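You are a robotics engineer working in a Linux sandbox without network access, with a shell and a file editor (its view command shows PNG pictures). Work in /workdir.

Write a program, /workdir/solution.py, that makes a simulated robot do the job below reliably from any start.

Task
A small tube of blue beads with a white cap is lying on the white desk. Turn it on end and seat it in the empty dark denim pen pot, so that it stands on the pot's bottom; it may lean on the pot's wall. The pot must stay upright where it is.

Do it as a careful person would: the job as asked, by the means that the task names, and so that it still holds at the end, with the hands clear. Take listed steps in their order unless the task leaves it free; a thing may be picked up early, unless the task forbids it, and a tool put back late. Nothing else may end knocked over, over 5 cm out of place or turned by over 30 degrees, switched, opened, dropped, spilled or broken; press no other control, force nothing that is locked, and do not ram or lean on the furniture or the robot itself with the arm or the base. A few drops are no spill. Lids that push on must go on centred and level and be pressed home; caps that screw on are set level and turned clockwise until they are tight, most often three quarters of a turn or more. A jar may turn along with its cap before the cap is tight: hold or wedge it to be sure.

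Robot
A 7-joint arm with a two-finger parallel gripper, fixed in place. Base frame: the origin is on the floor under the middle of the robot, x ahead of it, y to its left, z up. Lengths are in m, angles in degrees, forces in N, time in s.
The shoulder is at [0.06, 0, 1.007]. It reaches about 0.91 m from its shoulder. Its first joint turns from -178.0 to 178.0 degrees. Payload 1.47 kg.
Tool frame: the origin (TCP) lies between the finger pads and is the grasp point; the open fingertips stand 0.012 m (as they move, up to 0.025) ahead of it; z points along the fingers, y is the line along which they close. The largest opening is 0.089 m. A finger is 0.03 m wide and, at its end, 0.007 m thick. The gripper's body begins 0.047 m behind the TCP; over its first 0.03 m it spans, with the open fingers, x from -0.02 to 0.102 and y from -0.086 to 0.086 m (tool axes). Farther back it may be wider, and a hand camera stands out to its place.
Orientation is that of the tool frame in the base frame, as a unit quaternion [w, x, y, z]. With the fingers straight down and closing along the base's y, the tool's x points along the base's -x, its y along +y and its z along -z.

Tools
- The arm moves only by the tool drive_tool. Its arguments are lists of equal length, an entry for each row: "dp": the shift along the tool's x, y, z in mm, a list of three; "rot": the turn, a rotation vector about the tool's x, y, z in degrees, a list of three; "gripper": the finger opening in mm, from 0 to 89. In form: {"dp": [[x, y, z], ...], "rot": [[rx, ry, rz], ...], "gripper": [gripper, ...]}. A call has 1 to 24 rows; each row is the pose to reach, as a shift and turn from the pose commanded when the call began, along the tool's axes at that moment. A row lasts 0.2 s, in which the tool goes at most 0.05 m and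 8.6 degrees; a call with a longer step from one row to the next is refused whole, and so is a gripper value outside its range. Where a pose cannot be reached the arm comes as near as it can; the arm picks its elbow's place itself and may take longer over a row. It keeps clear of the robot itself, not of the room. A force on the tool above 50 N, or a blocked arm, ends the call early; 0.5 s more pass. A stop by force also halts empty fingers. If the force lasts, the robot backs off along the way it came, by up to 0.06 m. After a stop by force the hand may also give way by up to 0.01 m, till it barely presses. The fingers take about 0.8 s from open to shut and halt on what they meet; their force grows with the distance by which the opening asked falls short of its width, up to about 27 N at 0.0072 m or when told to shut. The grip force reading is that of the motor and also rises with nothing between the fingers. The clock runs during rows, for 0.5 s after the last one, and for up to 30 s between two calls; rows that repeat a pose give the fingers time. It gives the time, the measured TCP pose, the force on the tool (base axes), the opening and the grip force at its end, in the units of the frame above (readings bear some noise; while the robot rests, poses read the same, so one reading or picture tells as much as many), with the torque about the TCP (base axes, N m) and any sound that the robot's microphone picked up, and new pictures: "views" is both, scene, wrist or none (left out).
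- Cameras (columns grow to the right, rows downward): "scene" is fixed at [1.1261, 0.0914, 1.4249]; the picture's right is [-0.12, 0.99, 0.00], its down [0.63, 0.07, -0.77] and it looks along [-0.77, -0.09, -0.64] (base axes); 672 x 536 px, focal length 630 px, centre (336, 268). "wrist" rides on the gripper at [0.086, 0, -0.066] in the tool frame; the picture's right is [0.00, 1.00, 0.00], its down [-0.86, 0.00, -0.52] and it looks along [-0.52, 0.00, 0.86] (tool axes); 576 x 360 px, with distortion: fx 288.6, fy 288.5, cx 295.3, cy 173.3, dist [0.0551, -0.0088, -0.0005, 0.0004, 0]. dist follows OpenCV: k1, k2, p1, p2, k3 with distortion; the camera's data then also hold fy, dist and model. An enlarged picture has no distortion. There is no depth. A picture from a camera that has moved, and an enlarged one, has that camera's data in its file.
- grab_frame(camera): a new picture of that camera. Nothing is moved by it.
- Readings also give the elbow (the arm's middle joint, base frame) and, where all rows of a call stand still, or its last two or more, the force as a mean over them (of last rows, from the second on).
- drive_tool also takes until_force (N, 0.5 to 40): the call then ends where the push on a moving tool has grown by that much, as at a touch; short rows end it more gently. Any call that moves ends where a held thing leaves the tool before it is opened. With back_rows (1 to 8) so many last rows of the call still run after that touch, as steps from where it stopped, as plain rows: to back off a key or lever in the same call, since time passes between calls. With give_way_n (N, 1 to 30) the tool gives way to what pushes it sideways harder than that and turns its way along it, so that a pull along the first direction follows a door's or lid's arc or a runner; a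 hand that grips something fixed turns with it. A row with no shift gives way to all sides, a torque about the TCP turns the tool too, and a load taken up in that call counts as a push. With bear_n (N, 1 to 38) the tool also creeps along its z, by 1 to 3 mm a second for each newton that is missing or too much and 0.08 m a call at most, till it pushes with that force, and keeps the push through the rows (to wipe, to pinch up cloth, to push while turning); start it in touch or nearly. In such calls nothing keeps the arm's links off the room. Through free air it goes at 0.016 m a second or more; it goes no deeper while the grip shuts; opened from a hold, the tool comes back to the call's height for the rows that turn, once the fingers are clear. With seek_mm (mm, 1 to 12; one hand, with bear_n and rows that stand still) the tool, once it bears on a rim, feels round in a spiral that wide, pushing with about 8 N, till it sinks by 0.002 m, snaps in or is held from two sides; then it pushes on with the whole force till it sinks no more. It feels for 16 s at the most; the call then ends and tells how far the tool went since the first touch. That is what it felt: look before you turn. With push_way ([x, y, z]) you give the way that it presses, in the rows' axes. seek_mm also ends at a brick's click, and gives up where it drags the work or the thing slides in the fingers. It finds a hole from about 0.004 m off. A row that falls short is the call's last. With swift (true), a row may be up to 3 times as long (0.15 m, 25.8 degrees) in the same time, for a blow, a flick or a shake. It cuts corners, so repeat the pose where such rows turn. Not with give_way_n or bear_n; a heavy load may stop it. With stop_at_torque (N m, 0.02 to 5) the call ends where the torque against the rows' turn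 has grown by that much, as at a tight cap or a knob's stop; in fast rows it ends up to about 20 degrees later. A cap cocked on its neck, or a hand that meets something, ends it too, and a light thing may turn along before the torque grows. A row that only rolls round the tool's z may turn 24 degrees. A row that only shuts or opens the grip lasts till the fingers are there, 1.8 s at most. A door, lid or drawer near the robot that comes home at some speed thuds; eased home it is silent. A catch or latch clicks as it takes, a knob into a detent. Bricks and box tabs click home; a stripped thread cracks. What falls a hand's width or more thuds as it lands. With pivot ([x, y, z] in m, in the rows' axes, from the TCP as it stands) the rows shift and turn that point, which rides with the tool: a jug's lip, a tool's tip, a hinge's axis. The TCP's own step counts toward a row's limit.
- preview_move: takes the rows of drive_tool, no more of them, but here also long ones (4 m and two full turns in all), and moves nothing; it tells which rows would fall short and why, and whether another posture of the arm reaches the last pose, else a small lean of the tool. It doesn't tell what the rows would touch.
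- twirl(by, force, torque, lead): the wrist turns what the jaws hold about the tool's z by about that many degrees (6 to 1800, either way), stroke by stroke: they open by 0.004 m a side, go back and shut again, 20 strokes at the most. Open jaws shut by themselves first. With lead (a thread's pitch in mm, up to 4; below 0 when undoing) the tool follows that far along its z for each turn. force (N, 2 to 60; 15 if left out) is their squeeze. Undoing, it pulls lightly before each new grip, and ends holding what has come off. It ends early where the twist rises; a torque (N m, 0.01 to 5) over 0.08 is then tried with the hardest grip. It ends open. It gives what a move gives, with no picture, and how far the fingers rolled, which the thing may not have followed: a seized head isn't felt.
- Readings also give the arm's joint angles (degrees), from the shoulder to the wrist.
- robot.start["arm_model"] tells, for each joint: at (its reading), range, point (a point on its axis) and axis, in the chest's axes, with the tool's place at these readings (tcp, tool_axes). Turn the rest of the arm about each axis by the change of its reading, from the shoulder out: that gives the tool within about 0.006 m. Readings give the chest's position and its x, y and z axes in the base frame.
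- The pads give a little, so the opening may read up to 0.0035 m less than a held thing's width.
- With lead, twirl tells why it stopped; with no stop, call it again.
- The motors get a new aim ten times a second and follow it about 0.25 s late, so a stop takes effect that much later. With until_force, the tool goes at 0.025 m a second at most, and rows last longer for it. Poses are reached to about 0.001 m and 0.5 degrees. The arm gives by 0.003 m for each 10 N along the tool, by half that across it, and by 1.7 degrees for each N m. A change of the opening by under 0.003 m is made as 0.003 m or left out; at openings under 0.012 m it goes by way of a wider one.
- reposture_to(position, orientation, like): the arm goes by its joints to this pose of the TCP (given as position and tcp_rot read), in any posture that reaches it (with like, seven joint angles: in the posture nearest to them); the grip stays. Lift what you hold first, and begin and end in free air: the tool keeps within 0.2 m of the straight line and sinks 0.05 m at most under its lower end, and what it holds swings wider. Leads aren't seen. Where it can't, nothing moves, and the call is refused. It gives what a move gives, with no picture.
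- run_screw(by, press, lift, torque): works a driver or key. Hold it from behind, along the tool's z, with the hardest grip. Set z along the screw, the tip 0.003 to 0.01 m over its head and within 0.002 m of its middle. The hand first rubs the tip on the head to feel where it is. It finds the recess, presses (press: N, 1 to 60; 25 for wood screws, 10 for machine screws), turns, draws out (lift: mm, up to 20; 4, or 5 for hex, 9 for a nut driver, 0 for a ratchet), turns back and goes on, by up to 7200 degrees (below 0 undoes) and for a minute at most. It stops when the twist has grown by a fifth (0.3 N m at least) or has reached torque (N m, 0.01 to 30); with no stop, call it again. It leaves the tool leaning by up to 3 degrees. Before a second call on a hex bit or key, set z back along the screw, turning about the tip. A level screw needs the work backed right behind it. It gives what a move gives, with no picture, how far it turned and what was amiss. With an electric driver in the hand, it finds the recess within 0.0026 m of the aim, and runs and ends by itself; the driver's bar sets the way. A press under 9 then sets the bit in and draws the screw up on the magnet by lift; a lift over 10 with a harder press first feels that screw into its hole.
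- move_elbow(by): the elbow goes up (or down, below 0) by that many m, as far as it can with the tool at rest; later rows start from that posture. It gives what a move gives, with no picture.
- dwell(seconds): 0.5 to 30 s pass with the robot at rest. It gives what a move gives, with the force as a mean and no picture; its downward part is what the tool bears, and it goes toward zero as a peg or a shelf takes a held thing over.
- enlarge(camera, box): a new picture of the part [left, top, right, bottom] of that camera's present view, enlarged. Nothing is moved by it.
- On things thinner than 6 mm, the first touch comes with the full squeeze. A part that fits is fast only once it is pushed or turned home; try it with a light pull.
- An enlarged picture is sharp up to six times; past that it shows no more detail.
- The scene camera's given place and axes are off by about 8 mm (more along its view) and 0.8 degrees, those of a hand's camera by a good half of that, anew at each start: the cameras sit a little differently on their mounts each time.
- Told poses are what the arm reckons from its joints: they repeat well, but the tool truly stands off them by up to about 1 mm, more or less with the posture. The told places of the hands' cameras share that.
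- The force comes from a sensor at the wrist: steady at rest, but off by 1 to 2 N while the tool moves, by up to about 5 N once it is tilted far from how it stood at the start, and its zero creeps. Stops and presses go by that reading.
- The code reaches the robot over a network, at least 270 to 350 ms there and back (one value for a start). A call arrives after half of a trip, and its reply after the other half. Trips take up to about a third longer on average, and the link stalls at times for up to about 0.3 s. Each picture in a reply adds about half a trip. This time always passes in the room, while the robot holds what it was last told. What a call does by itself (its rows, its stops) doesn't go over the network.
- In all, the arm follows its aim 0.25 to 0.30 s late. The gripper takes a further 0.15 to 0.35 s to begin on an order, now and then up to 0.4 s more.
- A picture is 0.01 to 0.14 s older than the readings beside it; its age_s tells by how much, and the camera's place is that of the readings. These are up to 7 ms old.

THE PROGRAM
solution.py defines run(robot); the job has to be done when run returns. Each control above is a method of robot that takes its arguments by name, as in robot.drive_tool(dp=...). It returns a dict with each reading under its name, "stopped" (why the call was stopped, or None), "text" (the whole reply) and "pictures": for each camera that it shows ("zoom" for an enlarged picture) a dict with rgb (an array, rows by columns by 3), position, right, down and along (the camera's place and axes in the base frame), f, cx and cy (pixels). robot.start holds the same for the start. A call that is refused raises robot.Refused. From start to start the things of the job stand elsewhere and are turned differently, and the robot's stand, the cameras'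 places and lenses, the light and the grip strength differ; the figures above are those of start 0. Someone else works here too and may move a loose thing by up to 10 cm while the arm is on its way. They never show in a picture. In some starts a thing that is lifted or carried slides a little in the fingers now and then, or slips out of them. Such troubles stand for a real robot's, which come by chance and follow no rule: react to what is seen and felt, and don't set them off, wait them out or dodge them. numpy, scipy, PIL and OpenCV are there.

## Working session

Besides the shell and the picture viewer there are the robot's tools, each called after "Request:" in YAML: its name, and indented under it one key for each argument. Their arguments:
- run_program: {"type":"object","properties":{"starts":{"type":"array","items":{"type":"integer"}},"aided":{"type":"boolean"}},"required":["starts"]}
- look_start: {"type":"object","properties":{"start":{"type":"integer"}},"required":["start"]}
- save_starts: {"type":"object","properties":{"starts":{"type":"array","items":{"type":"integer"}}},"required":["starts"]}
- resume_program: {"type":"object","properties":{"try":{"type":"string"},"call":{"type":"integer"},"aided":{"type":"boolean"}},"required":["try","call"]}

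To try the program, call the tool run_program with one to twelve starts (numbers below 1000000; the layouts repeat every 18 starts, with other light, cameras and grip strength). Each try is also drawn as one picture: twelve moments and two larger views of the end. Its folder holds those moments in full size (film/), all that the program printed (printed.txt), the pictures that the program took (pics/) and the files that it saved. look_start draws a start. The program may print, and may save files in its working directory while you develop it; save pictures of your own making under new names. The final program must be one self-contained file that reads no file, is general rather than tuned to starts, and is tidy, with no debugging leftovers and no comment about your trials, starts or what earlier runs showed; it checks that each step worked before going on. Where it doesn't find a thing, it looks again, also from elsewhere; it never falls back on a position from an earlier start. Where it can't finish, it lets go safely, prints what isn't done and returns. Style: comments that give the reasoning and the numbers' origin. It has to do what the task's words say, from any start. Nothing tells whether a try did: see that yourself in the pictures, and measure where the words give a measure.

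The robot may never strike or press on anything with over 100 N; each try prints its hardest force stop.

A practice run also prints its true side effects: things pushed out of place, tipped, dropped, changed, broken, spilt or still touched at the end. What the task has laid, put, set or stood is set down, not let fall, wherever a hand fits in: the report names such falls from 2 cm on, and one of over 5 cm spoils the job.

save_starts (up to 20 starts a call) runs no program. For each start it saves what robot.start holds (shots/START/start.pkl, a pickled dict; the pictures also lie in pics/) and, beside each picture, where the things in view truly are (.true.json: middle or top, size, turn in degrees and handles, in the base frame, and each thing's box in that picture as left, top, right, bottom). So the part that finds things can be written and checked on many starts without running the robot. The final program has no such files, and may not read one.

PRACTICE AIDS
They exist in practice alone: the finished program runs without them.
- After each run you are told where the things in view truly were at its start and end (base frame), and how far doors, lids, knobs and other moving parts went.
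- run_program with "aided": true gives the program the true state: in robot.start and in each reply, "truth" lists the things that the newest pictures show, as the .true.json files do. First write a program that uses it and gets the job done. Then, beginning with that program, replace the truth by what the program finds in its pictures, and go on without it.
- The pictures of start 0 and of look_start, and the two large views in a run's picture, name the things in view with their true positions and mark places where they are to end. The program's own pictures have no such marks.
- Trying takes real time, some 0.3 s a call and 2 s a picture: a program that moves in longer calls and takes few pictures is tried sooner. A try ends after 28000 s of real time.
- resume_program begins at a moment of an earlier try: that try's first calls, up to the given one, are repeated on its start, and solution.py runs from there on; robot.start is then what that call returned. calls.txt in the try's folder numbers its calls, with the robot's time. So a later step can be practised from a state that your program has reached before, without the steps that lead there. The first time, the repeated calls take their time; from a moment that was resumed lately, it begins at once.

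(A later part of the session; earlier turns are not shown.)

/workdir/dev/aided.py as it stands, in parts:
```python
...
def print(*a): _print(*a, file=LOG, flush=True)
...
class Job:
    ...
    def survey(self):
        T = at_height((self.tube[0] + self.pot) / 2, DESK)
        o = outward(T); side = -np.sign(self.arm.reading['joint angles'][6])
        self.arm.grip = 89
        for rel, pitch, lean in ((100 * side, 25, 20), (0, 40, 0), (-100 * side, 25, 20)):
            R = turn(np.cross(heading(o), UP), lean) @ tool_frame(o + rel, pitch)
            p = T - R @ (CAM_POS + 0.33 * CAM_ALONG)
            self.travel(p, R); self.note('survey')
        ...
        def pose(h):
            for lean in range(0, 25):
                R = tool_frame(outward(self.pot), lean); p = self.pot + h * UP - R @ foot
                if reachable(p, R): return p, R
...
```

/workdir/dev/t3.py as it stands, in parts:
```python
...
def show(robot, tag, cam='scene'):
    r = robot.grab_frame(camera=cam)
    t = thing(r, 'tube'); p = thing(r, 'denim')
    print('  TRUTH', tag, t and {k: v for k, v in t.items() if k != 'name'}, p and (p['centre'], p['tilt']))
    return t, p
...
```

```bash
cd /workdir; cat > dev/p1_geo.py <<'EOF'
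"""Stand the tube of beads in the pen pot.

The pot is deeper than the tube is long, and the fingers go only some 48 mm into it, so
the tube can be set down on its bottom only if it hangs from the fingertips by its cap.
No grip on a lying tube gives that. So the job is done in stages, each chosen from what
the wrist camera shows:

  lying     grip it with the hand slanted by 45 degrees, swing the hand through 90 degrees
            and stand it on a free spot (if that grip is out of reach or too near the pot,
            first lay it down elsewhere with an easier grip);
  standing  take it from above by the cap and lower it to the pot's bottom;
  in pot    done.

A tube that slips, topples or is moved by someone is simply looked for and taken again.
Lengths are in m and angles in degrees, unless a name or comment says mm.
"""
import itertools
from collections import namedtuple

import cv2
import numpy as np
from scipy.ndimage import map_coordinates
from scipy.optimize import least_squares
from scipy.spatial.transform import Rotation

UP = np.array([0.0, 0.0, 1.0])

# The robot, from its data sheet and arm model.
SHOULDER = np.array([0.06, 0.0, 1.007])
WRIST_BACK, WRIST_ASIDE = 0.247, 0.076  # the wrist joint, seen from the TCP
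MAX_STRETCH = 0.640                     # upper arm and forearm come to 0.649
MAX_YAW = 152.0                         # the last joint's 175, less room for the elbow's swing
TIP = 0.0255                            # nearly shut fingertips, ahead of the TCP
CAMERA_AT = np.array([0.086, 0.0, -0.066])
CAMERA_ALONG = np.array([-0.52, 0.0, 0.854])

# The things' sizes. The desk's height is only a first guess; it is measured in the survey.
DESK_GUESS = 0.74
TUBE_LENGTH, TUBE_RADIUS, CAP_LENGTH, CAP_RADIUS = 0.082, 0.008, 0.014, 0.009
POT_RADIUS, POT_HEIGHT, POT_WALL, POT_FLOOR = 0.042, 0.125, 0.004, 0.005


# ---------------------------------------------------------------- geometry

def heading(angle):
    """Level unit vector(s) with this azimuth."""
    a = np.radians(angle)
    return np.stack([np.cos(a), np.sin(a), np.zeros_like(a)], axis=-1)


def azimuth(v):
    return np.degrees(np.arctan2(v[..., 1], v[..., 0]))


def outward(p):
    """Azimuth in which p lies from the shoulder."""
    return azimuth(p - SHOULDER)


def wrap(angle):
    return (angle + 180.0) % 360.0 - 180.0


def unit(v):
    return v / np.maximum(np.linalg.norm(v, axis=-1, keepdims=True), 1e-9)


def apart(a, b):
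    """Level distance."""
    return np.linalg.norm((a - b)[..., :2], axis=-1)


def at_height(p, z):
    return np.array([p[0], p[1], z])


def turn(axis, angle):
    return Rotation.from_rotvec(axis * np.radians(angle)).as_matrix()


def square_grid(centre, half, step):
    """Level grid of points about centre, as rows (y) by columns (x) by 3."""
    ticks = np.arange(-round(half / step), round(half / step) + 1) * step
    x, y = np.meshgrid(ticks, ticks)
    return centre + np.stack([x, y, np.zeros_like(x)], axis=-1)


def tool_frame(yaw, pitch=0.0, roll=0.0):
    """Fingers down with the camera's side toward yaw; pitch swings the fingers toward yaw
    (which raises the camera), roll leans the hand sideways."""
    ahead = heading(yaw)
    side = np.cross(ahead, UP)
    return turn(ahead, roll) @ turn(side, pitch) @ np.column_stack([ahead, side, -UP])


def swing_and_yaw(p, R):
    """Split an orientation into the fingers' swing from straight down (a rotation vector)
    and the camera side's yaw from outward, which is about what the last joint turns."""
    axis = np.cross(-UP, R[:, 2])
    swing = unit(axis) * np.arctan2(np.linalg.norm(axis), -R[2, 2])
    ahead = Rotation.from_rotvec(-swing).as_matrix() @ R[:, 0]
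    return swing, wrap(azimuth(ahead) - outward(p))


def reachable(p, R):
    """The wrist joint may lie anywhere on a circle round the tool's axis; the point of it
    nearest to the shoulder must be within the arm's length."""
    v = p - WRIST_BACK * R[:, 2] - SHOULDER
    along = v @ R[:, 2]
    stretch = np.hypot(along, np.linalg.norm(v - along * R[:, 2]) - WRIST_ASIDE)
    return stretch < MAX_STRETCH and abs(swing_and_yaw(p, R)[1]) < MAX_YAW


# The hand's shape, measured in square-on pictures of it. A part is a block between two
# cross-sections, each given as (z, x from, x to, y from, y to) in mm in the tool frame.

def finger_parts(opening):
    """The pads and the ribs behind them, at an opening in mm."""
    h = opening / 2
    return mirrored([((25.5, -16, 16, h, h + 7), (-14, -16, 16, h, h + 7)),
                     ((18, -8, 8, h + 7, h + 14), (-15, -8, 8, h + 7, h + 14))])


def link_parts(opening):
    """The linkage, which flares at 45 degrees from 15 mm behind the TCP."""
    h = opening / 2
    return mirrored([((-15, -14, 14, h, h + 16), (-30, -14, 14, h, h + 30)),
                     ((-30, -14, 14, h, h + 30), (-39, -8, 8, h, h + 51)),
                     ((-39, -7, 7, 40, h + 51), (-70, -7, 7, 40, 53))])


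BODY_PARTS = [((-46, -22, 22, -52, 52), (-150, -38, 38, -50, 50)),    # housing
              ((-80, -58, -35, -17, 17), (-118, -58, -35, -17, 17)),  # box on its back
              ((-62, 72, 100, -15, 15), (-98, 72, 108, -15, 15)),     # camera
              ((-90, 70, 85, -6, 6), (-125, 30, 45, -6, 6)),          # camera's strut
              ((-150, -45, 45, -45, 45), (-200, -45, 45, -45, 45))]   # flange


def mirrored(parts):
    return parts + [tuple((z, x0, x1, -y1, -y0) for z, x0, x1, y0, y1 in part) for part in parts]


def surface_points(parts, spacing=12.0):
    """Points (m) on the parts' faces, at most spacing mm apart."""
    def ticks(a, b):
        return np.linspace(a, b, int(abs(b - a) / spacing) + 2)

    points = []
    for first, last in parts:
        levels = np.linspace(first, last, len(ticks(first[0], last[0])))
        for k, (z, x0, x1, y0, y1) in enumerate(levels):
            points += [(x, y, z) for x in ticks(x0, x1) for y in ticks(y0, y1)
                       if k in (0, len(levels) - 1) or x in (x0, x1) or y in (y0, y1)]
    return np.array(points) / 1000


def pot_gap(points, pot):
    """Least distance from the points to the pot, taken as a solid cylinder."""
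    beside = np.maximum(apart(points, pot) - POT_RADIUS, 0)
    above = np.maximum(points[..., 2] - pot[2] - POT_HEIGHT, 0)
    return np.hypot(beside, above).min()

EOF
cat > dev/p2_view.py <<'EOF'

# ---------------------------------------------------------------- pictures

class View:
    """A picture with its camera. mount is the camera's shift and turn (in its own axes)
    from where the robot says it is; hidden marks what the hand covers."""

    def __init__(self, picture, mount=np.zeros(6)):
        self.picture = picture
        self.rgb = picture["rgb"].astype(np.float32)
        self.focal = np.array([picture["f"], picture.get("fy", picture["f"])])
        self.centre = np.array([picture["cx"], picture["cy"]]) - 0.5
        self.lens = np.array(picture.get("dist", np.zeros(5)), float)
        self.hidden = np.zeros(self.rgb.shape[:2], np.float32)
        self.set_mount(mount)

    def set_mount(self, mount):
        told = np.column_stack([self.picture[k] for k in ("right", "down", "along")])
        self.position = self.picture["position"] + told @ mount[:3]
        self.axes = told @ Rotation.from_rotvec(mount[3:]).as_matrix()

    def project(self, points):
        local = (points - self.position) @ self.axes
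        xy = local[..., :2] / np.maximum(local[..., 2:], 1e-3)
        x, y = xy[..., 0], xy[..., 1]
        r2 = np.minimum(x * x + y * y, 2.5)  # past the corners the lens model folds back
        k1, k2, p1, p2, k3 = self.lens
        radial = 1 + r2 * (k1 + r2 * (k2 + r2 * k3))
        bent = np.stack([x * radial + 2 * p1 * x * y + p2 * (r2 + 2 * x * x),
                         y * radial + 2 * p2 * x * y + p1 * (r2 + 2 * y * y)], axis=-1)
        return bent * self.focal + self.centre

    def on_plane(self, pixels, z):
        """Where the rays of these pixels meet the level plane at height z."""
        xy = cv2.undistortPoints(((pixels - self.centre) / self.focal).reshape(-1, 1, 2),
                                 np.eye(3), self.lens)[:, 0]
        rays = np.column_stack([xy, np.ones(len(xy))]) @ self.axes.T
        return self.position + rays * ((z - self.position[2]) / np.minimum(rays[:, 2:], -1e-3))

    def sample(self, image, pixels, outside=0.0):
        """An image of this view's size, read at the given pixels."""
        at = [pixels[..., 1], pixels[..., 0]]
        if image.ndim == 2:
            return map_coordinates(image, at, order=1, cval=outside)
        return np.stack([self.sample(image[..., k], pixels, outside) for k in range(3)], axis=-1)

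    def sees(self, pixels):
        return self.sample(self.hidden, pixels, outside=1.0) < 0.5

    def hide(self, corners, margin=5):
        """Mark the outline of these points as covered."""
        outline = cv2.convexHull(np.clip(self.project(corners), -4000, 4000).astype(np.int32))
        cv2.fillConvexPoly(self.hidden, outline, 1.0)
        cv2.polylines(self.hidden, [outline], True, 1.0, 2 * margin)

    def hide_hand(self, p, R, opening):
        # The fingers draw back as they open: by 13 mm in all, on a link of 55 mm.
        back = 55 - np.sqrt(55 ** 2 - (0.5 * opening - 9) ** 2)
        for part in finger_parts(opening) + link_parts(opening):
            corners = [(x, y, z - back) for z, x0, x1, y0, y1 in part
                       for x in (x0, x1) for y in (y0, y1)]
            self.hide(p + np.array(corners) / 1000 @ R.T)

    def plan(self, grid):
        """The picture laid flat onto a level grid, and where it has something to show."""
        pixels = self.project(grid)
        return self.sample(self.rgb, pixels), self.sees(pixels)


def is_red(rgb):
    r, g, b = np.moveaxis(rgb, -1, 0)
    return (r > 1.7 * g) & (r > 1.5 * b) & (r > 45)


def matching_spots(a, b, grid, search):
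    """Pixels of the same spots of the desk mat's print in two views. Both are laid flat
    onto the grid, where a spot looks alike in them and is off by under search cells."""
    half = 14
    (flat_a, seen_a), (flat_b, seen_b) = a.plan(grid), b.plan(grid)
    # Only the mat is sure to lie in the desk's plane; gaudy things on it are under a third red.
    on_mat = cv2.blur(is_red(flat_a).astype(np.float32), (2 * half + 1,) * 2) > 0.3
    usable = cv2.erode((seen_a & seen_b).astype(np.uint8), np.ones((2 * half + 9,) * 2),
                       borderValue=0) & on_mat
    grey_a, grey_b = (cv2.GaussianBlur(f[..., 1], (0, 0), 1.0) for f in (flat_a, flat_b))
    corners = cv2.goodFeaturesToTrack(grey_a, 200, 0.03, 10, mask=usable, blockSize=9)
    padded = np.pad(grey_b, search)
    pairs = []
    for x, y in [] if corners is None else corners[:, 0].astype(int):
        patch = grey_a[y - half:y + half + 1, x - half:x + half + 1]
        window = padded[y - half:y + half + 2 * search + 1, x - half:x + half + 2 * search + 1]
        match = cv2.matchTemplate(window, patch, cv2.TM_CCOEFF_NORMED)
        _, best, _, (i, j) = cv2.minMaxLoc(match)
        if best > 0.8 and 0 < i < 2 * search and 0 < j < 2 * search:
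            shift = [k - search + 0.5 * (m[0] - m[2]) / min(m[0] - 2 * m[1] + m[2], -1e-6)
                     for k, m in ((i, match[j, i - 1:i + 2]), (j, match[j - 1:j + 2, i]))]
            cell = grid[0, 1, 0] - grid[0, 0, 0]
            pairs.append((grid[y, x], grid[y, x] + cell * np.append(shift, 0)))
    pairs = np.reshape(pairs, (-1, 2, 3))
    return a.project(pairs[:, 0]), b.project(pairs[:, 1])


def calibrate(views, centre):
    """The wrist camera's mount and the desk's height, such that views taken with the hand
    turned different ways agree on where the print on the desk is. None if too little matches."""
    # Known scatter: some 4 mm and 0.45 degrees for the mount; 20 mm is allowed for the desk.
    spread = np.array([0.004] * 3 + [np.radians(0.45)] * 3 + [0.02])
    guess = np.append(np.zeros(6), centre[2])
    found = guess
    for search in (28, 6):
        grid = square_grid(at_height(centre, found[6]), 0.25, 0.001)
        pairs = [(a, b, *matching_spots(a, b, grid, search))
                 for a, b in itertools.combinations(views, 2)]
        pairs = [pair for pair in pairs if len(pair[2]) >= 8]
        if len(pairs) < 2:
            return None

        def misfit(x):
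            for view in views:
                view.set_mount(x[:6])
            gaps = [(a.on_plane(pa, x[6]) - b.on_plane(pb, x[6]))[:, :2].ravel()
                    for a, b, pa, pb in pairs]
            return np.concatenate(gaps + [0.002 * (x - guess) / spread])

        for tolerance in (0.005, 0.001):
            found = least_squares(misfit, found, loss="cauchy", f_scale=tolerance, x_scale=spread).x
        if np.median(np.abs(misfit(found))) > 0.001:
            return None
    return found[:6], found[6]

EOF
cat > dev/load.py <<'EOF'
import pickle, glob, time, sys
exec(open('dev/p1_geo.py').read()); exec(open('dev/p2_view.py').read())
def view_of(s, mount=np.zeros(6)):
    v = View(s['pic'], mount); v.hide_hand(s['p'], s['R'], s['opening']*1000); return v
RUNS = sorted(glob.glob('runs/005_*')+glob.glob('runs/006_*'))
EOF
cat > dev/c1.py <<'EOF'
exec(open('dev/load.py').read())
cal={}
for d in RUNS:
    S=pickle.load(open(d+'/shots.pkl','rb'))
    vs=[view_of(s) for s in S if s['tag'] in('survey',)]
    c=at_height((S[0]['tube'][0]+S[0]['pot'])/2,0.74)
    t=time.time(); r=calibrate(vs,c)
    cal[d]=r
    print(d[5:], r and (np.round(r[0][:3]*1000,1), np.round(np.degrees(r[0][3:]),2), round(r[1],4)), round(time.time()-t,1))
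pickle.dump(cal,open('dev/cal.pkl','wb'))
S=pickle.load(open('runs/006_start4/shots.pkl','rb'))
ims=[]
for s in S[1:7]:
    v=view_of(s,cal['runs/006_start4'][0]); im=v.rgb.copy(); im[...,1]+=60*v.hidden; ims.append(np.clip(im,0,255).astype('u1'))
cv2.imwrite('pics/m.png',np.vstack([np.hstack(ims[:3]),np.hstack(ims[3:])])[:,:,::-1])
EOF
python3 dev/c1.py
```

```text
005_start1 None 0.9
005_start10 (array([  0.4,  -2.2, 170.8]), array([-0.38,  0.27,  0.05]), np.float64(0.7394)) 0.8
005_start16 None 0.6
005_start2 (array([ 2.000e-01, -0.000e+00,  2.329e+02]), array([-0.06,  0.  , -0.  ]), np.float64(0.7354)) 0.7
006_start11 (array([2.9, 0.2, 0.3]), array([-0.18,  0.04, -0.04]), np.float64(0.7371)) 0.7
006_start12 None 0.7
006_start13 (array([ 0.7, -0.6,  0.3]), array([-0.1 , -0.12,  0.01]), np.float64(0.7458)) 0.7
006_start14 None 0.8
006_start17 (array([ 1.2,  4.2, 18.5]), array([-0.06,  0.08,  0.04]), np.float64(0.77)) 0.9
006_start3 None 0.5
006_start4 None 0.5
006_start5 (array([4.6, 1.8, 0.2]), array([-0.2 ,  0.12,  0.09]), np.float64(0.7437)) 0.8
006_start6 None 0.6
006_start7 (array([  0.8,  -1.6, 183.1]), array([-0.11,  0.05,  0.01]), np.float64(0.7362)) 0.7
006_start8 (array([-1. ,  0.3,  0.5]), array([0.4 , 0.  , 0.03]), np.float64(0.7362)) 0.7
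006_start9 (array([-3.2,  0. ,  0.4]), array([0.11, 0.14, 0.1 ]), np.float64(0.7474)) 0.7Traceback (most recent call last):
  File "/workdir/dev/c1.py", line 14, in <module>
    v=view_of(s,cal['runs/006_start4'][0]); im=v.rgb.copy(); im[...,1]+=60*v.hidden; ims.append(np.clip(im,0,255).astype('u1'))
                ~~~~~~~~~~~~~~~~~~~~~~^^^
TypeError: 'NoneType' object is not subscriptable
```

View /workdir/pics/m.png

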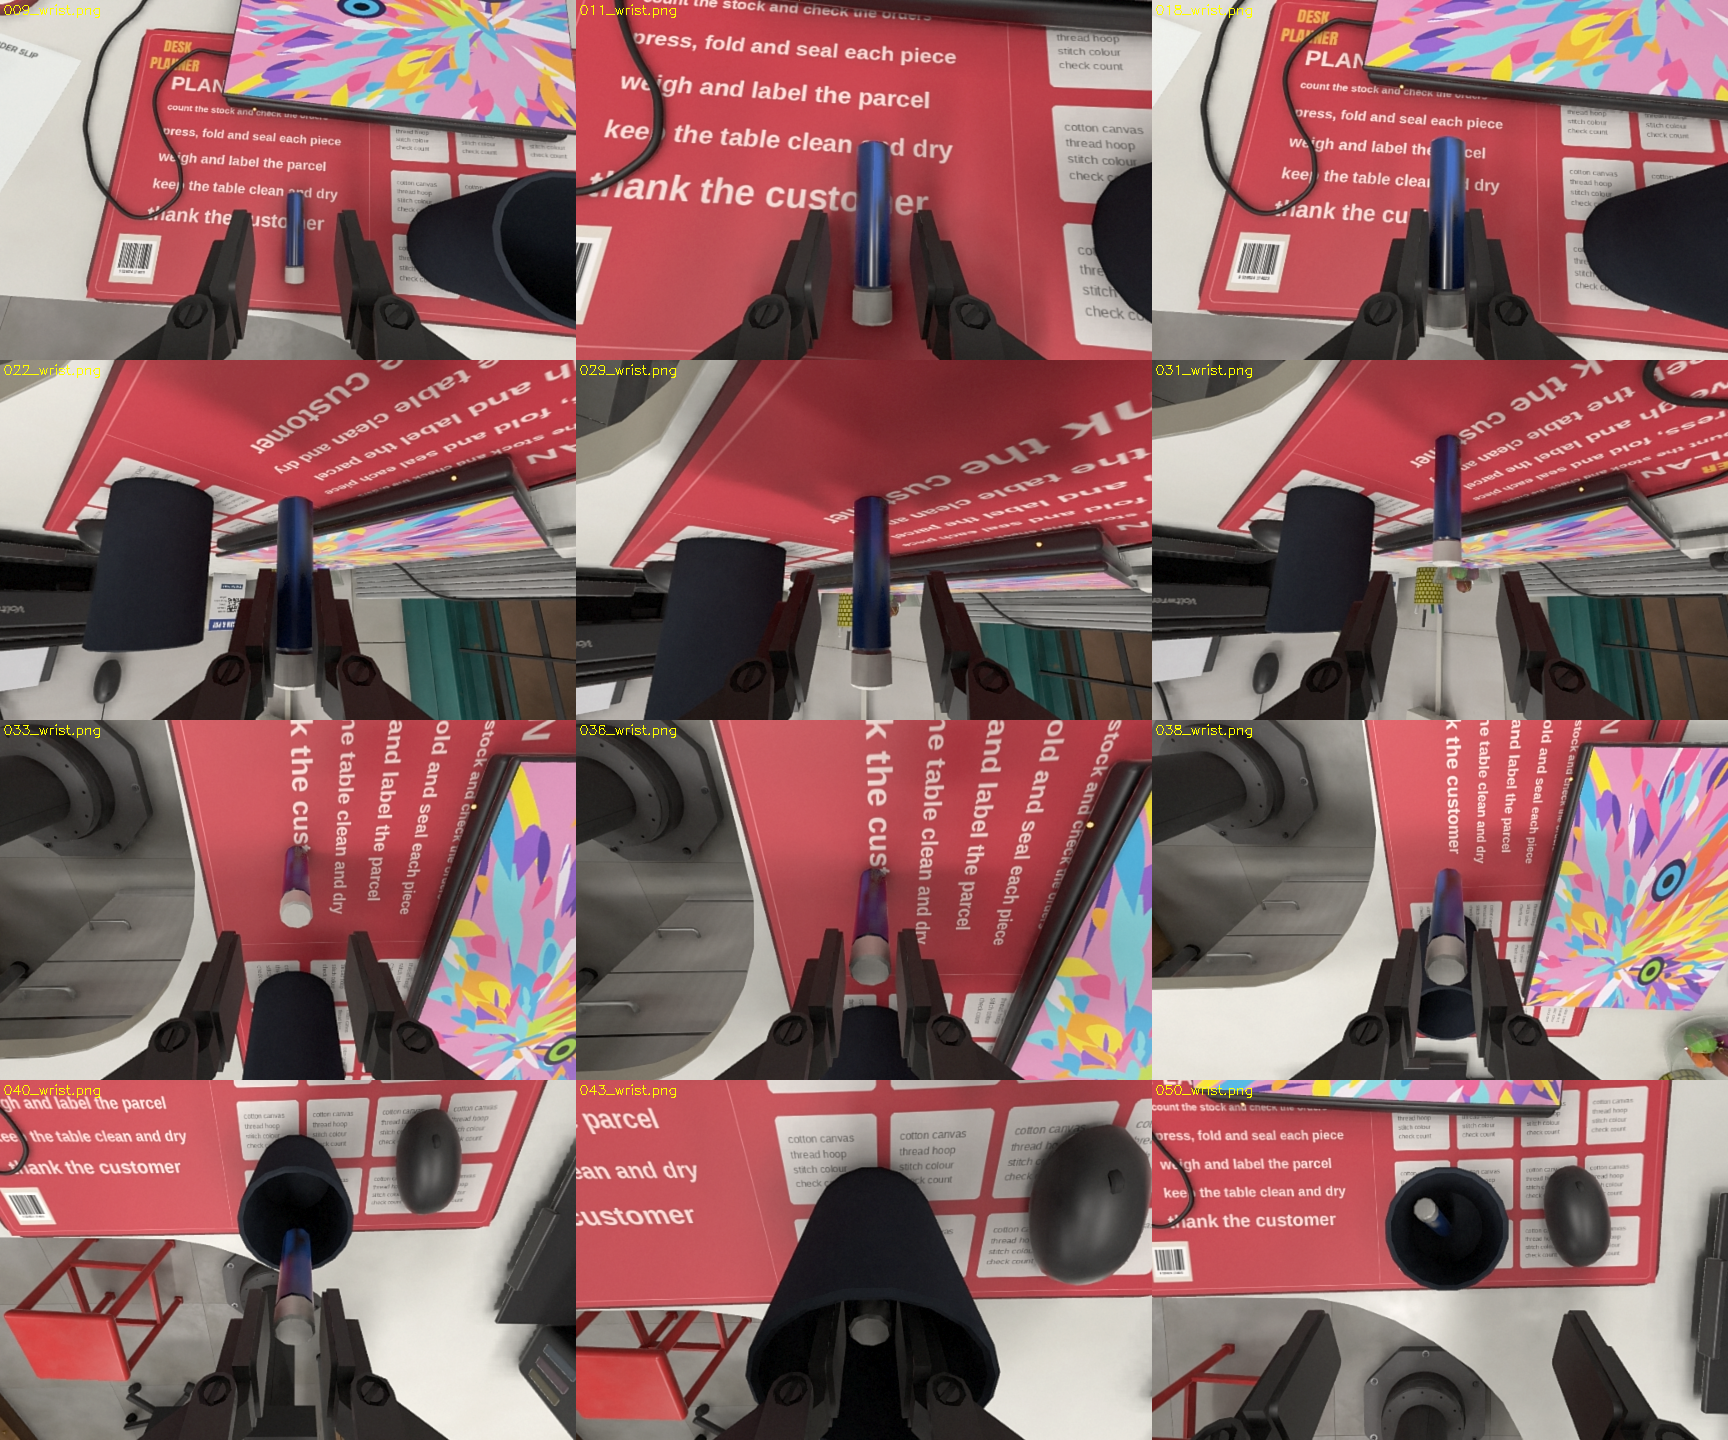

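```bash
cd /workdir; cat > dev/c1.py <<'EOF'
exec(open('dev/load.py').read())
np.set_printoptions(suppress=True, linewidth=200)
for d in RUNS[:6]:
    S=pickle.load(open(d+'/shots.pkl','rb'))
    vs=[view_of(s) for s in S if s['tag'] in('survey',)]
    c=at_height((S[0]['tube'][0]+S[0]['pot'])/2,0.742)
    grid=square_grid(c,0.25,0.001)
    out=[]
    for a,b in itertools.combinations(vs,2):
        pa,pb=matching_spots(a,b,grid,28)
        g=(a.on_plane(pa,0.742)-b.on_plane(pb,0.742))[:,:2]*1000
        out.append('%d %s iqr %s'%(len(g),np.round(np.median(g,0),1),np.round(np.subtract(*np.percentile(g,[75,25],axis=0)),1)))
    print(d[5:],out)
ims=[]
for v in vs:
    f,s=v.plan(grid); f[~s]*=0.3; ims.append(f.astype('u1'))
cv2.imwrite('pics/m.png',np.hstack(ims)[:,:,::-1])
EOF
python3 dev/c1.py
```

```text
005_start1 ['67 [-0.2  3.5] iqr [0.4 0.4]', '71 [3.3 3.2] iqr [1.3 1.1]', '72 [ 3.4 -0.3] iqr [0.4 0.6]']
005_start10 ['52 [ 2.1 -4.2] iqr [0.4 0.4]', '50 [-2.6 -6.8] iqr [0.5 0.6]', '59 [-4.8 -2.5] iqr [0.4 0.2]']
005_start16 ['79 [-1.9  1.1] iqr [0.2 0.4]', '77 [-0.9  3. ] iqr [0.6 1.1]', '75 [0.8 1.9] iqr [0.3 0.5]']
005_start2 ['58 [-3.4  0.7] iqr [0.7 0.9]', '67 [-2.8  3.5] iqr [0.6 1. ]', '70 [0.5 3.3] iqr [0.3 1. ]']
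006_start11 ['50 [-3.5 -5.7] iqr [0.5 0.5]', '46 [-7.2 -1.5] iqr [0.6 0.4]', '53 [-3.8  4.2] iqr [0.1 0.3]']
006_start12 ['64 [2.9 3.1] iqr [0.6 0.5]', '55 [-0.1  4.3] iqr [0.2 1.7]', '52 [-3.   1.4] iqr [0.5 0.9]']
```

View /workdir/pics/m.png

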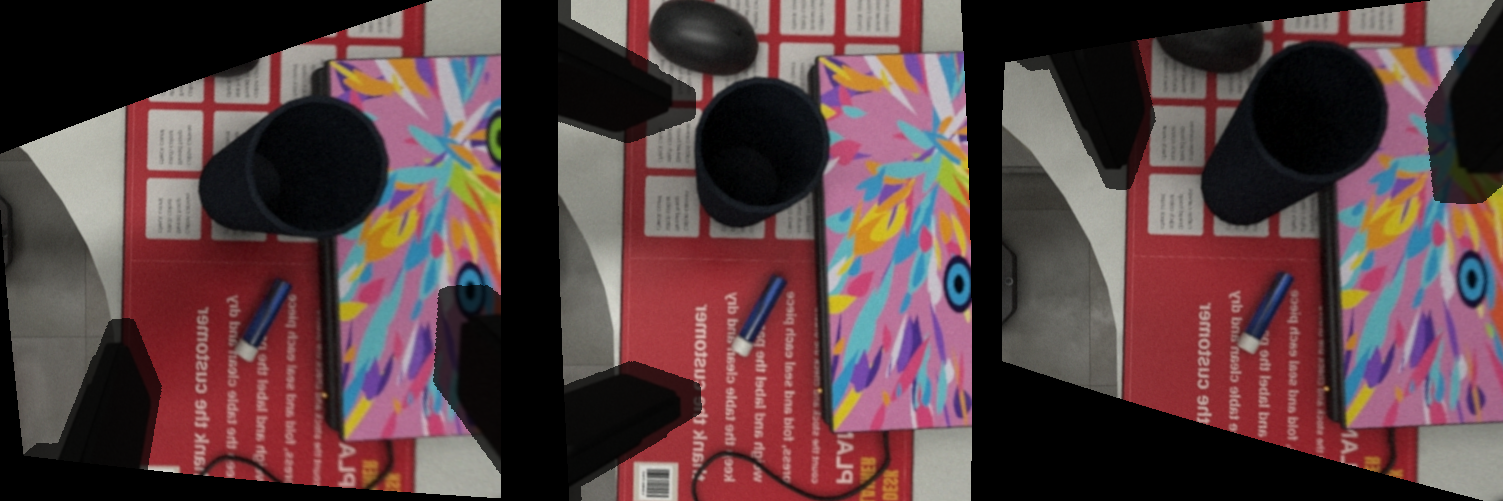

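```bash
cd /workdir; python3 - <<'EOF'
s=open('dev/p2_view.py').read()
i=s.index('def calibrate')
s=s[:i]+'''def calibrate(views, centre):
    """The wrist camera's mount and the desk's height, such that views taken with the hand
    turned different ways agree on where the print on the desk is. None if too little matches."""
    # Unknowns and their scatter: the mount (4 mm, 0.45 degrees), the desk's height (20 mm
    # allowed), and each view's own offset, as the arm is up to 1 mm off its told pose.
    mount_spread = [0.004] * 3 + [np.radians(0.45)] * 3
    own_spread = [0.0004] * 3 + [np.radians(0.05)] * 3
    spread = np.array(mount_spread + [0.02] + own_spread * len(views))
    found = np.zeros(len(spread))

    def gaps(x):
        for view, own in zip(views, x[7:].reshape(-1, 6)):
            view.set_mount(x[:6] + own)
        return np.vstack([b.project(a.on_plane(pa, centre[2] + x[6])) - pb for a, b, pa, pb in pairs])

    for search in (28, 6):
        grid = square_grid(centre + found[6] * UP, 0.25, 0.001)
        pairs = [(a, b, *matching_spots(a, b, grid, search))
                 for a, b in itertools.combinations(views, 2)]
        pairs = [pair for pair in pairs if len(pair[2]) >= 8]
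        if len(pairs) < len(views) - 1:
            return None
        for tolerance in (8.0, 2.0, 0.7):  # px; false matches lose their weight step by step
            weight = 1 / (1 + (gaps(found) ** 2).sum(axis=1, keepdims=True) / tolerance ** 2)
            found = least_squares(lambda x: np.append(2 * weight * gaps(x), x / spread),
                                  found, x_scale=spread, max_nfev=5).x
        if np.median(np.abs(gaps(found))) > 1.0:
            return None
    return found[:6], centre[2] + found[6]

'''
open('dev/p2_view.py','w').write(s)
EOF
cat > dev/c1.py <<'EOF'
exec(open('dev/load.py').read())
np.set_printoptions(suppress=True, linewidth=200)
cal={}
for d in RUNS:
    S=pickle.load(open(d+'/shots.pkl','rb'))
    c=at_height((S[0]['tube'][0]+S[0]['pot'])/2,0.74)
    out=[]
    sv=[s for s in S if s['tag']=='survey']
    for ss in (sv, sv+S[:1], sv+[s for s in S if s['tag'] in('hover2','lifted','end')][:3]):
        t=time.time(); r=calibrate([view_of(s) for s in ss],c)
        out.append('None' if not r else '%s %s %.1f'%(np.round(r[0][:3]*1000,1), np.round(np.degrees(r[0][3:]),1), 1000*(r[1]-0.742)))
    cal[d]=r
    print(d[9:],' | '.join(out), round(time.time()-t,1))
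pickle.dump(cal,open('dev/cal.pkl','wb'))
EOF
python3 dev/c1.py
```

```text
start1 [-1.4 -0.2  0. ] [ 0.  -0.1  0. ] -1.6 | [-1.6 -0.2 -1.6] [ 0.1 -0.1 -0.1] -1.7 | [-1.5  0.  -4.1] [ 0.  -0.1  0. ] 0.7 3.8
start10 [ 2.3 -1.6  0. ] [-0.1  0.1 -0. ] 2.6 | [ 2.2 -1.5  0.9] [-0.1  0.1 -0.1] 2.6 | [ 2.7 -1.4  1.4] [-0.  -0.   0.2] 1.7 4.0
start16 [-0.5  1.5 -0. ] [-0.  -0.  -0.1] 2.5 | [-0.5  1.7  5.1] [ 0.  -0.  -0.1] 1.9 | [-0.6  1.4  5.3] [-0.   0.  -0.5] 2.8 3.5
start2 [1.3 0.9 0. ] [-0.3 -0.3  0. ] 2.0 | [ 1.3  0.9 -1. ] [-0.3 -0.3  0. ] 1.5 | [ 1.2  0.6 -1.2] [-0.3 -0.3  0. ] 1.1 4.0
start11 [3.1 0.7 0.1] [-0.1  0.  -0.1] -4.2 | [ 2.7  0.5 -0.5] [-0.2  0.1 -0.6] -4.0 | [ 2.8  1.4 -7. ] [-0.1  0.  -0.4] 1.7 3.9
start12 [-0.1 -2.2  0. ] [-0.1 -0.  -0.1] 4.7 | [-0.1 -2.3 -0. ] [-0.1 -0.  -0.1] 3.6 | [-0.1 -2.6  2.6] [-0.1 -0.  -0.1] 1.4 4.0
start13 [ 0.9 -0.4 -0. ] [-0.1 -0.1 -0.1] 3.4 | [0.9 0.  1.3] [-0.1 -0.2 -0.1] 6.4 | [ 1.  -0.7  5. ] [-0.  -0.1 -0.1] 1.3 4.1
start14 [ 0.2 -3.   0.2] [0.1 0.1 0.2] -1.8 | [ 0.3 -2.4  5.5] [0.1 0.1 0.3] 0.4 | [ 0.1 -2.4  5. ] [0.1 0.2 0.1] 1.7 4.0
start17 [1.5 2.9 1.7] [-0.2  0.1  0.2] 20.8 | [ 1.1  0.6 -0.9] [-0.1  0.1  0. ] 4.0 | [1.5 2.9 1.7] [-0.2  0.1  0.2] 20.8 0.8
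start3 [-0.1  3.7  0.1] [-0.2  0.3  0.3] 0.2 | [-0.   4.1  2. ] [-0.2  0.3  0.3] 4.3 | [-0.2  4.2  3.3] [-0.2  0.3  0.3] 3.1 3.7
start4 [-3.2 -0.3  0.1] [0.1 0.  0.1] 4.3 | [-3.6 -0.4 -2.8] [0.2 0.1 0.1] 2.2 | [-3.3 -0.6 -0.9] [0.2 0.  0.1] 1.2 5.0
start5 [4.7 2.5 0. ] [-0.1  0.1  0.1] 1.2 | [5.  2.5 0.6] [-0.1  0.1  0.3] 0.5 | [5.1 2.5 0.7] [-0.1  0.   0.5] 1.5 4.4
start6 [2.8 1.1 0. ] [-0.3 -0.1 -0.2] -1.9 | [2.7 1.6 2.9] [-0.3 -0.  -0.6] 2.0 | [2.8 1.4 1.9] [-0.3 -0.  -0.5] 1.4 4.2
start7 [1.8 2.  0.1] [ 0.2 -0.   0. ] 7.7 | [ 2.   1.1 -5.3] [ 0.2 -0.   0.1] 1.6 | [ 2.   1.2 -4.9] [ 0.2 -0.1  0.3] 2.1 4.0
start8 [-0.8  0.6  0.1] [ 0.4 -0.   0.2] -3.8 | [-0.3  2.   6.3] [ 0.4 -0.1  0.5] 7.2 | [-0.4  1.3 13.3] [ 0.4 -0.1  0.4] 1.6 4.2
start9 [-3.4  0.3  0. ] [0.2 0.2 0.2] 3.7 | [-3.6 -0.2 -3.7] [0.2 0.2 0.2] 0.9 | [-3.3 -0.  -4.7] [0.2 0.1 0.5] 1.6 3.8
```

```bash
cd /workdir; python3 - <<'EOF'
s=open('dev/p2_view.py').read()
s=s.replace('''    # Unknowns and their scatter: the mount (4 mm, 0.45 degrees), the desk's height (20 mm
    # allowed), and each view's own offset, as the arm is up to 1 mm off its told pose.
    mount_spread = [0.004] * 3 + [np.radians(0.45)] * 3''','''    # Unknowns and their scatter: the mount (some 4 mm, more along the view, and 0.45 degrees),
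    # the desk's height, and each view's own offset, as the arm is up to 1 mm off its told pose.
    mount_spread = [0.003, 0.003, 0.007] + [np.radians(0.4)] * 3''')
s=s.replace('''        self.rgb = picture["rgb"].astype(np.float32)
''','''        self.rgb = balanced(picture["rgb"])
''')
s=s.replace('''class View:''','''def balanced(rgb):
    """The picture with its brightness and colour cast taken out: the brighter of its greyish
    pixels (desk, paper, print) are made a neutral 200."""
    pixels = rgb.reshape(-1, 3).astype(np.float32)
    low, high = pixels.min(axis=1), pixels.max(axis=1)
    greyish = pixels[low >= 0.75 * high]
    white = np.median(greyish[greyish[:, 1] >= np.percentile(greyish[:, 1], 85)], axis=0)
    white *= max(1.0, 130 / max(white[1], 1.0))  # with no white in view, don't overdo it
    return rgb.astype(np.float32) * (200 / np.maximum(white, 1.0))


def ramp(x, zero, one):
    return np.clip((x - zero) / (one - zero), 0.0, 1.0)


class View:''')
s=s.replace('''        self.set_mount(mount)

''','''        self.set_mount(mount)

        r, g, b = np.moveaxis(cv2.GaussianBlur(self.rgb, (0, 0), 0.8), -1, 0)
        low, high = np.minimum(np.minimum(r, g), b), np.maximum(np.maximum(r, g), b)
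        # The tube's clear wall mirrors the red mat, so violet counts as blue. The 10 keeps
        # the pot's navy out.
        self.blue = ramp((np.minimum(b - g, b - 0.5 * r) - 10) / (b + 25), 0.05, 0.25)
        self.white = ramp(low / (high + 1), 0.55, 0.78) * ramp(low, 35, 75)
        self.light = np.log(r + 8)  # the pot is darkest in red, the mat and desk are bright in it

''',1)
open('dev/p2_view.py','w').write(s)
EOF
cat > dev/p3_find.py <<'EOF'

# ---------------------------------------------------------------- finding the things

Tube = namedtuple("Tube", "centre axis score")  # axis points from the foot to the cap


def climb(score, start, steps, rounds):
    """Grid search about start, with the steps halved in each round. Gives (best, its score)."""
    offsets = np.array(list(itertools.product((0, -1, 1, -2, 2), repeat=len(start))))
    best = np.array(start, float)
    for k in range(rounds):
        trials = best + offsets * np.array(steps) / 2 ** k
        scores = score(trials)
        best = trials[np.argmax(scores)]
    return best, scores.max()


def seen_mean(values, seen):
    """Mean over the samples in view (last axis); it fades where under 60 % of them are."""
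    return (values * seen).sum(axis=-1) / np.maximum(seen.sum(axis=-1), 0.6 * seen.shape[-1])


def pot_score(view, feet, reach):
    """0 to 1: how well the outlines of pots standing at feet run along an edge that is dark
    inside and brighter outside. The two sides are read reach px from the outline."""
    to_camera = view.position - feet
    facing = azimuth(to_camera)[:, None]
    graze = np.degrees(np.arccos(POT_RADIUS / np.maximum(apart(view.position, feet), POT_RADIUS)))[:, None]
    # The outline: the rim's far arc, down one side, the base's near arc, up the other side.
    rim, side, base = np.linspace(0, 1, 24), np.linspace(0, 1, 9)[1:-1], np.linspace(0, 1, 10)
    angle = facing + np.hstack([graze + (360 - 2 * graze) * rim, -graze + 0 * side,
                                graze * (2 * base - 1), graze + 0 * side])
    height = POT_HEIGHT * np.concatenate([1 + 0 * rim, 1 - side, 0 * base, side])
    # 0.5 mm off the radius: the pot has 16 flats.
    outline = view.project(feet[:, None] + (POT_RADIUS - 0.0005) * heading(angle) + height[:, None] * UP)
    run = np.roll(outline, -1, axis=1) - np.roll(outline, 1, axis=1)
    middle = outline.mean(axis=1, keepdims=True)
    normal = unit(run[..., ::-1] * [1, -1])
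    normal *= np.sign((normal * (outline - middle)).sum(axis=-1, keepdims=True))
    inner, outer = outline - reach * normal, outline + reach * normal
    dark, bright = view.sample(view.light, inner), view.sample(view.light, outer)
    edge = np.tanh(np.maximum(bright - dark, 0) / 0.8) * ramp(dark, np.log(110), np.log(60))
    # Weigh by length: seen from above, the sides and the base's arc shrink to nothing.
    length = np.linalg.norm(run, axis=-1)
    seen = view.sees(inner) * view.sees(outer) * length / length.mean(axis=1, keepdims=True)
    core = (outline + middle) / 2
    filled = seen_mean(ramp(view.sample(view.light, core), np.log(110), np.log(60)), view.sees(core))
    return seen_mean(edge, seen) * filled


def find_pot(view, near, within):
    """The middle of the pot's base, looked for about near at its height; None if not seen."""
    step = 0.006
    feet = square_grid(near, within, step).reshape(-1, 3)
    waist = view.project(feet + 0.6 * POT_HEIGHT * UP)
    feet = feet[view.sample(view.light, waist, outside=np.inf) < np.log(80)]
    if len(feet) == 0:
        return None, 0
    px_per_m = view.focal[0] / np.linalg.norm(feet + POT_HEIGHT * UP - view.position, axis=1)
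    k = np.argmax(pot_score(view, feet, 0.8 * step * px_per_m[:, None, None]))
    foot = feet[k]
    for reach in (0.004, 0.002, 0.001):
        def score(xy):
            trials = np.column_stack([xy, np.full(len(xy), near[2])])
            return pot_score(view, trials, max(reach * px_per_m[k], 2.0))
        xy, best = climb(score, foot[:2], [reach / 2] * 2, 2)
        foot = at_height(xy, near[2])
    return foot, best


def tube_score(view, centres, axes):
    """0 to 1: how well tubes at these poses show as a blue bar, with no blue beside or
    beyond it, and white at the cap's end."""
    centres, axes = np.broadcast_arrays(centres, axes)
    sideways = unit(np.cross(axes, view.position - centres))
    front = np.cross(sideways, axes)

    def read(image, along, across, forward):
        """Mean of image at all pairs of a distance from the foot and an offset from the axis."""
        offsets = (np.array(across)[:, None] * sideways[:, None]
                   + np.array(forward)[:, None] * front[:, None])
        spine = centres[:, None] + (np.array(along)[:, None] - TUBE_LENGTH / 2) * axes[:, None]
        pixels = view.project(spine[:, :, None] + offsets[:, None]).reshape(len(centres), -1, 2)
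        return seen_mean(view.sample(image, pixels), view.sees(pixels))

    neck = TUBE_LENGTH - CAP_LENGTH
    round_front = np.radians([-50, -20, 20, 50])
    across, forward = np.sin(round_front), np.cos(round_front)
    cap = np.linspace(neck + 0.002, TUBE_LENGTH - 0.002, 4)
    body = read(view.blue, np.linspace(0.003, neck - 0.003, 12), TUBE_RADIUS * across, TUBE_RADIUS * forward)
    beside = read(view.blue, np.linspace(0.004, neck - 0.004, 8), [-0.013, -0.010, 0.010, 0.013], [0] * 4)
    beyond = read(view.blue, [-0.008, -0.005, -0.002], [-0.003, 0.003], [TUBE_RADIUS] * 2)
    white = read(view.white, cap, CAP_RADIUS * across, CAP_RADIUS * forward)
    rim = read(view.white, cap, [-0.011, 0.011], [0] * 2)
    return body * (1 - beside) ** 2 * (1 - 0.3 * beyond) * (0.2 + 0.8 * white) * (1 - 0.15 * rim)


def blue_places(view, near, within, z):
    """Places on a 4 mm grid at height z that show blue."""
    places = square_grid(at_height(near, z), within, 0.004).reshape(-1, 3)
    return places[view.sample(view.blue, view.project(places)) > 0.5]


def find_lying(view, near, within, support):
    """The best fit of a tube that lies on a surface at the height support."""
    z = support + CAP_RADIUS
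    places = blue_places(view, near, within, z)
    if len(places) == 0:
        return Tube(near, UP, 0.0)

    def score(x):
        return tube_score(view, np.column_stack([x[:, :2], np.full(len(x), z)]), heading(x[:, 2]))

    trials = np.array([(x, y, yaw) for x, y, _ in places for yaw in range(0, 360, 12)])
    seeds = trials[np.argsort(-score(trials))[:3]]
    (x, y, yaw), best = max((climb(score, seed, [0.002, 0.002, 4.0], 3) for seed in seeds),
                            key=lambda fit: fit[1])
    return Tube(np.array([x, y, z]), heading(yaw), best)


def find_standing(view, near, within, support):
    """The best fit of a tube that stands on a surface at the height support."""
    z = support + TUBE_LENGTH / 2
    places = blue_places(view, near, within, z - 0.01)[:, :2]
    if len(places) == 0:
        return Tube(near, UP, 0.0)

    def score(xy):
        return tube_score(view, np.column_stack([xy, np.full(len(xy), z)]), UP)

    xy, best = climb(score, places[np.argmax(score(places))], [0.002, 0.002], 3)
    return Tube(at_height(xy, z), UP, best)

EOF
sed -i 's#exec(open(.dev/p2_view.py.).read())$#exec(open("dev/p2_view.py").read()); exec(open("dev/p3_find.py").read())#' dev/load.py
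cat > dev/c2.py <<'EOF'
exec(open('dev/load.py').read())
import collections
np.set_printoptions(suppress=True, linewidth=200)
cal=pickle.load(open('dev/cal.pkl','rb'))
P=collections.defaultdict(list); T=collections.defaultdict(list)
for d in RUNS:
    if 'start17' in d: continue
    S=pickle.load(open(d+'/shots.pkl','rb'))
    m,z=cal[d]; pot=None
    for k,s in enumerate(S):
        if s['pot'] is not None: pot=s['pot']
        v=view_of(s,m); t0=time.time()
        f,sc=find_pot(v,at_height(pot+[0.02,-0.03,0],z),0.15)
        e=(f-pot)[:2]*1000 if f is not None else np.array([999,999])
        P[s['tag']].append((np.hypot(*e),sc,abs(e@s['R'][:2,1]),time.time()-t0,d[9:],k))
        if s['tube'] is None or s['tag'] not in('start','survey','hover','low','released','backed','hover2','low2'): continue
        c,yaw,tilt=s['tube']; standing=c[2]>0.77; t0=time.time()
        a=find_lying(v,c+[0.02,0.02,0],0.2,z); b=find_standing(v,c+[0.02,0.02,0],0.2,z)
        g,o=(b,a) if standing else (a,b)
        T[s['tag']+('S' if standing else 'L')].append((1000*apart(g.centre,c),0 if standing else abs(wrap(azimuth(g.axis)-yaw-90)),g.score,o.score,time.time()-t0,d[9:],k))
for tag,r in P.items():
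    a=np.array([x[:4] for x in r]); good=a[:,0]<5
    print('pot %-9s n=%d good=%d err med %.1f max %.1f y max %.1f score good min %.2f med %.2f | bad max %.2f t %.2f'%(tag,len(a),good.sum(),np.median(a[good,0]) if good.any() else -1,a[good,0].max(initial=0),a[good,2].max(initial=0),a[good,1].min(initial=1),np.median(a[good,1]) if good.any() else -1,a[~good,1].max(initial=0),a[:,3].mean()))
for tag,r in T.items():
    a=np.array([x[:5] for x in r]); good=(a[:,0]<8)&(a[:,1]<10)
    print('tube %-9s n=%d good=%d err med %.1f max %.1f yaw max %.1f score good min %.2f med %.2f | bad max %.2f other max %.2f t %.2f'%(tag,len(a),good.sum(),np.median(a[good,0]),a[good,0].max(initial=0),a[good,1].max(initial=0),a[good,2].min(initial=1),np.median(a[good,2]),a[~good,2].max(initial=0),a[:,3].max(),a[:,4].mean()),[x[5:] for x,g in zip(r,good) if not g][:5])
pickle.dump((dict(P),dict(T)),open('dev/res.pkl','wb'))
EOF
python3 dev/c2.py
```

```text
pot start     n=15 good=15 err med 2.0 max 3.1 y max 2.7 score good min 0.84 med 0.90 | bad max 0.00 t 0.02
pot survey    n=45 good=45 err med 1.1 max 4.1 y max 2.3 score good min 0.74 med 0.85 | bad max 0.00 t 0.02
pot hover     n=31 good=25 err med 1.2 max 3.0 y max 2.7 score good min 0.32 med 0.86 | bad max 0.18 t 0.01
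pot low       n=31 good=0 err med -1.0 max 0.0 y max 0.0 score good min 1.00 med -1.00 | bad max 0.09 t 0.01
pot closed    n=27 good=0 err med -1.0 max 0.0 y max 0.0 score good min 1.00 med -1.00 | bad max 0.09 t 0.00
pot lifted    n=27 good=19 err med 1.0 max 2.4 y max 2.2 score good min 0.22 med 0.81 | bad max 0.31 t 0.02
pot over      n=24 good=15 err med 1.5 max 3.7 y max 2.6 score good min 0.56 med 0.84 | bad max 0.91 t 0.02
pot down      n=23 good=8 err med 2.6 max 4.9 y max 3.0 score good min 0.45 med 0.62 | bad max 0.42 t 0.02
pot released  n=23 good=2 err med 1.7 max 2.7 y max 1.3 score good min 0.39 med 0.40 | bad max 0.48 t 0.02
pot backed    n=14 good=6 err med 1.9 max 4.2 y max 3.0 score good min 0.38 med 0.56 | bad max 0.39 t 0.03
pot hover2    n=19 good=13 err med 1.3 max 3.7 y max 3.5 score good min 0.32 med 0.92 | bad max 0.30 t 0.02
pot low2      n=19 good=7 err med 1.0 max 2.3 y max 0.7 score good min 0.24 med 0.38 | bad max 0.32 t 0.01
pot closed2   n=19 good=6 err med 1.0 max 2.1 y max 1.3 score good min 0.24 med 0.27 | bad max 0.16 t 0.01
pot lifted2   n=14 good=7 err med 0.9 max 1.5 y max 1.5 score good min 0.75 med 0.87 | bad max 0.24 t 0.01
pot overpot   n=14 good=14 err med 1.0 max 2.2 y max 2.1 score good min 0.75 med 0.82 | bad max 0.00 t 0.02
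pot inpot     n=14 good=14 err med 1.0 max 2.1 y max 2.0 score good min 0.85 med 0.89 | bad max 0.00 t 0.02
pot deep      n=14 good=14 err med 1.5 max 2.5 y max 2.3 score good min 0.73 med 0.81 | bad max 0.00 t 0.02
pot letgo     n=14 good=13 err med 1.1 max 2.9 y max 1.7 score good min 0.47 med 0.52 | bad max 0.40 t 0.01
pot out       n=14 good=14 err med 1.0 max 1.9 y max 1.9 score good min 0.83 med 0.88 | bad max 0.00 t 0.02
pot end       n=14 good=14 err med 0.9 max 1.7 y max 1.7 score good min 0.71 med 0.83 | bad max 0.00 t 0.02
tube startL    n=15 good=14 err med 1.5 max 5.7 yaw max 3.0 score good min 0.50 med 0.72 | bad max 0.07 other max 0.25 t 0.44 [('start13', 0)]
tube surveyL   n=45 good=45 err med 1.5 max 3.0 yaw max 1.0 score good min 0.52 med 0.83 | bad max 0.00 other max 0.51 t 0.44 []
tube hoverL    n=31 good=28 err med 1.1 max 2.5 yaw max 2.0 score good min 0.39 med 0.77 | bad max 0.60 other max 0.51 t 0.47 [('start1', 4), ('start3', 11), ('start3', 13)]
tube lowL      n=31 good=24 err med 1.1 max 4.0 yaw max 5.0 score good min 0.31 med 0.68 | bad max 0.59 other max 0.35 t 0.08 [('start1', 5), ('start10', 5), ('start10', 7), ('start12', 5), ('start3', 5)]
tube releasedL n=9 good=6 err med 2.2 max 6.3 yaw max 6.0 score good min 0.13 med 0.40 | bad max 0.30 other max 0.41 t 0.04 [('start13', 10), ('start3', 10), ('start4', 15)]
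tube releasedS n=14 good=3 err med 4.3 max 5.0 yaw max 0.0 score good min 0.27 med 0.30 | bad max 0.35 other max 0.26 t 0.07 [('start1', 17), ('start10', 19), ('start16', 17), ('start2', 10), ('start11', 10)]
tube backedS   n=14 good=7 err med 4.7 max 7.0 yaw max 0.0 score good min 0.30 med 0.40 | bad max 0.43 other max 0.45 t 0.22 [('start1', 18), ('start10', 20), ('start2', 11), ('start13', 18), ('start6', 20)]
tube hover2S   n=14 good=5 err med 5.4 max 6.0 yaw max 0.0 score good min 0.19 med 0.22 | bad max 0.31 other max 0.44 t 0.10 [('start1', 19), ('start16', 19), ('start2', 12), ('start14', 12), ('start4', 32)]
tube low2S     n=14 good=9 err med 6.0 max 7.2 yaw max 0.0 score good min 0.25 med 0.38 | bad max 0.21 other max 0.40 t 0.06 [('start1', 20), ('start16', 20), ('start14', 13), ('start7', 20), ('start9', 20)]
tube hover2L   n=5 good=0 err med nan max 0.0 yaw max 0.0 score good min 1.00 med nan | bad max 0.64 other max 0.25 t 0.43 [('start3', 17), ('start3', 20), ('start3', 23), ('start3', 26), ('start3', 29)]
tube low2L     n=5 good=0 err med nan max 0.0 yaw max 0.0 score good min 1.00 med nan | bad max 0.59 other max 0.18 t 0.39 [('start3', 18), ('start3', 21), ('start3', 24), ('start3', 27), ('start3', 30)]
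numpy/_core/fromnumeric.py:3860: RuntimeWarning: Mean of empty slice.
  return _methods._mean(a, axis=axis, dtype=dtype,
numpy/_core/_methods.py:144: RuntimeWarning: invalid value encountered in scalar divide
  ret = ret.dtype.type(ret / rcount)
```

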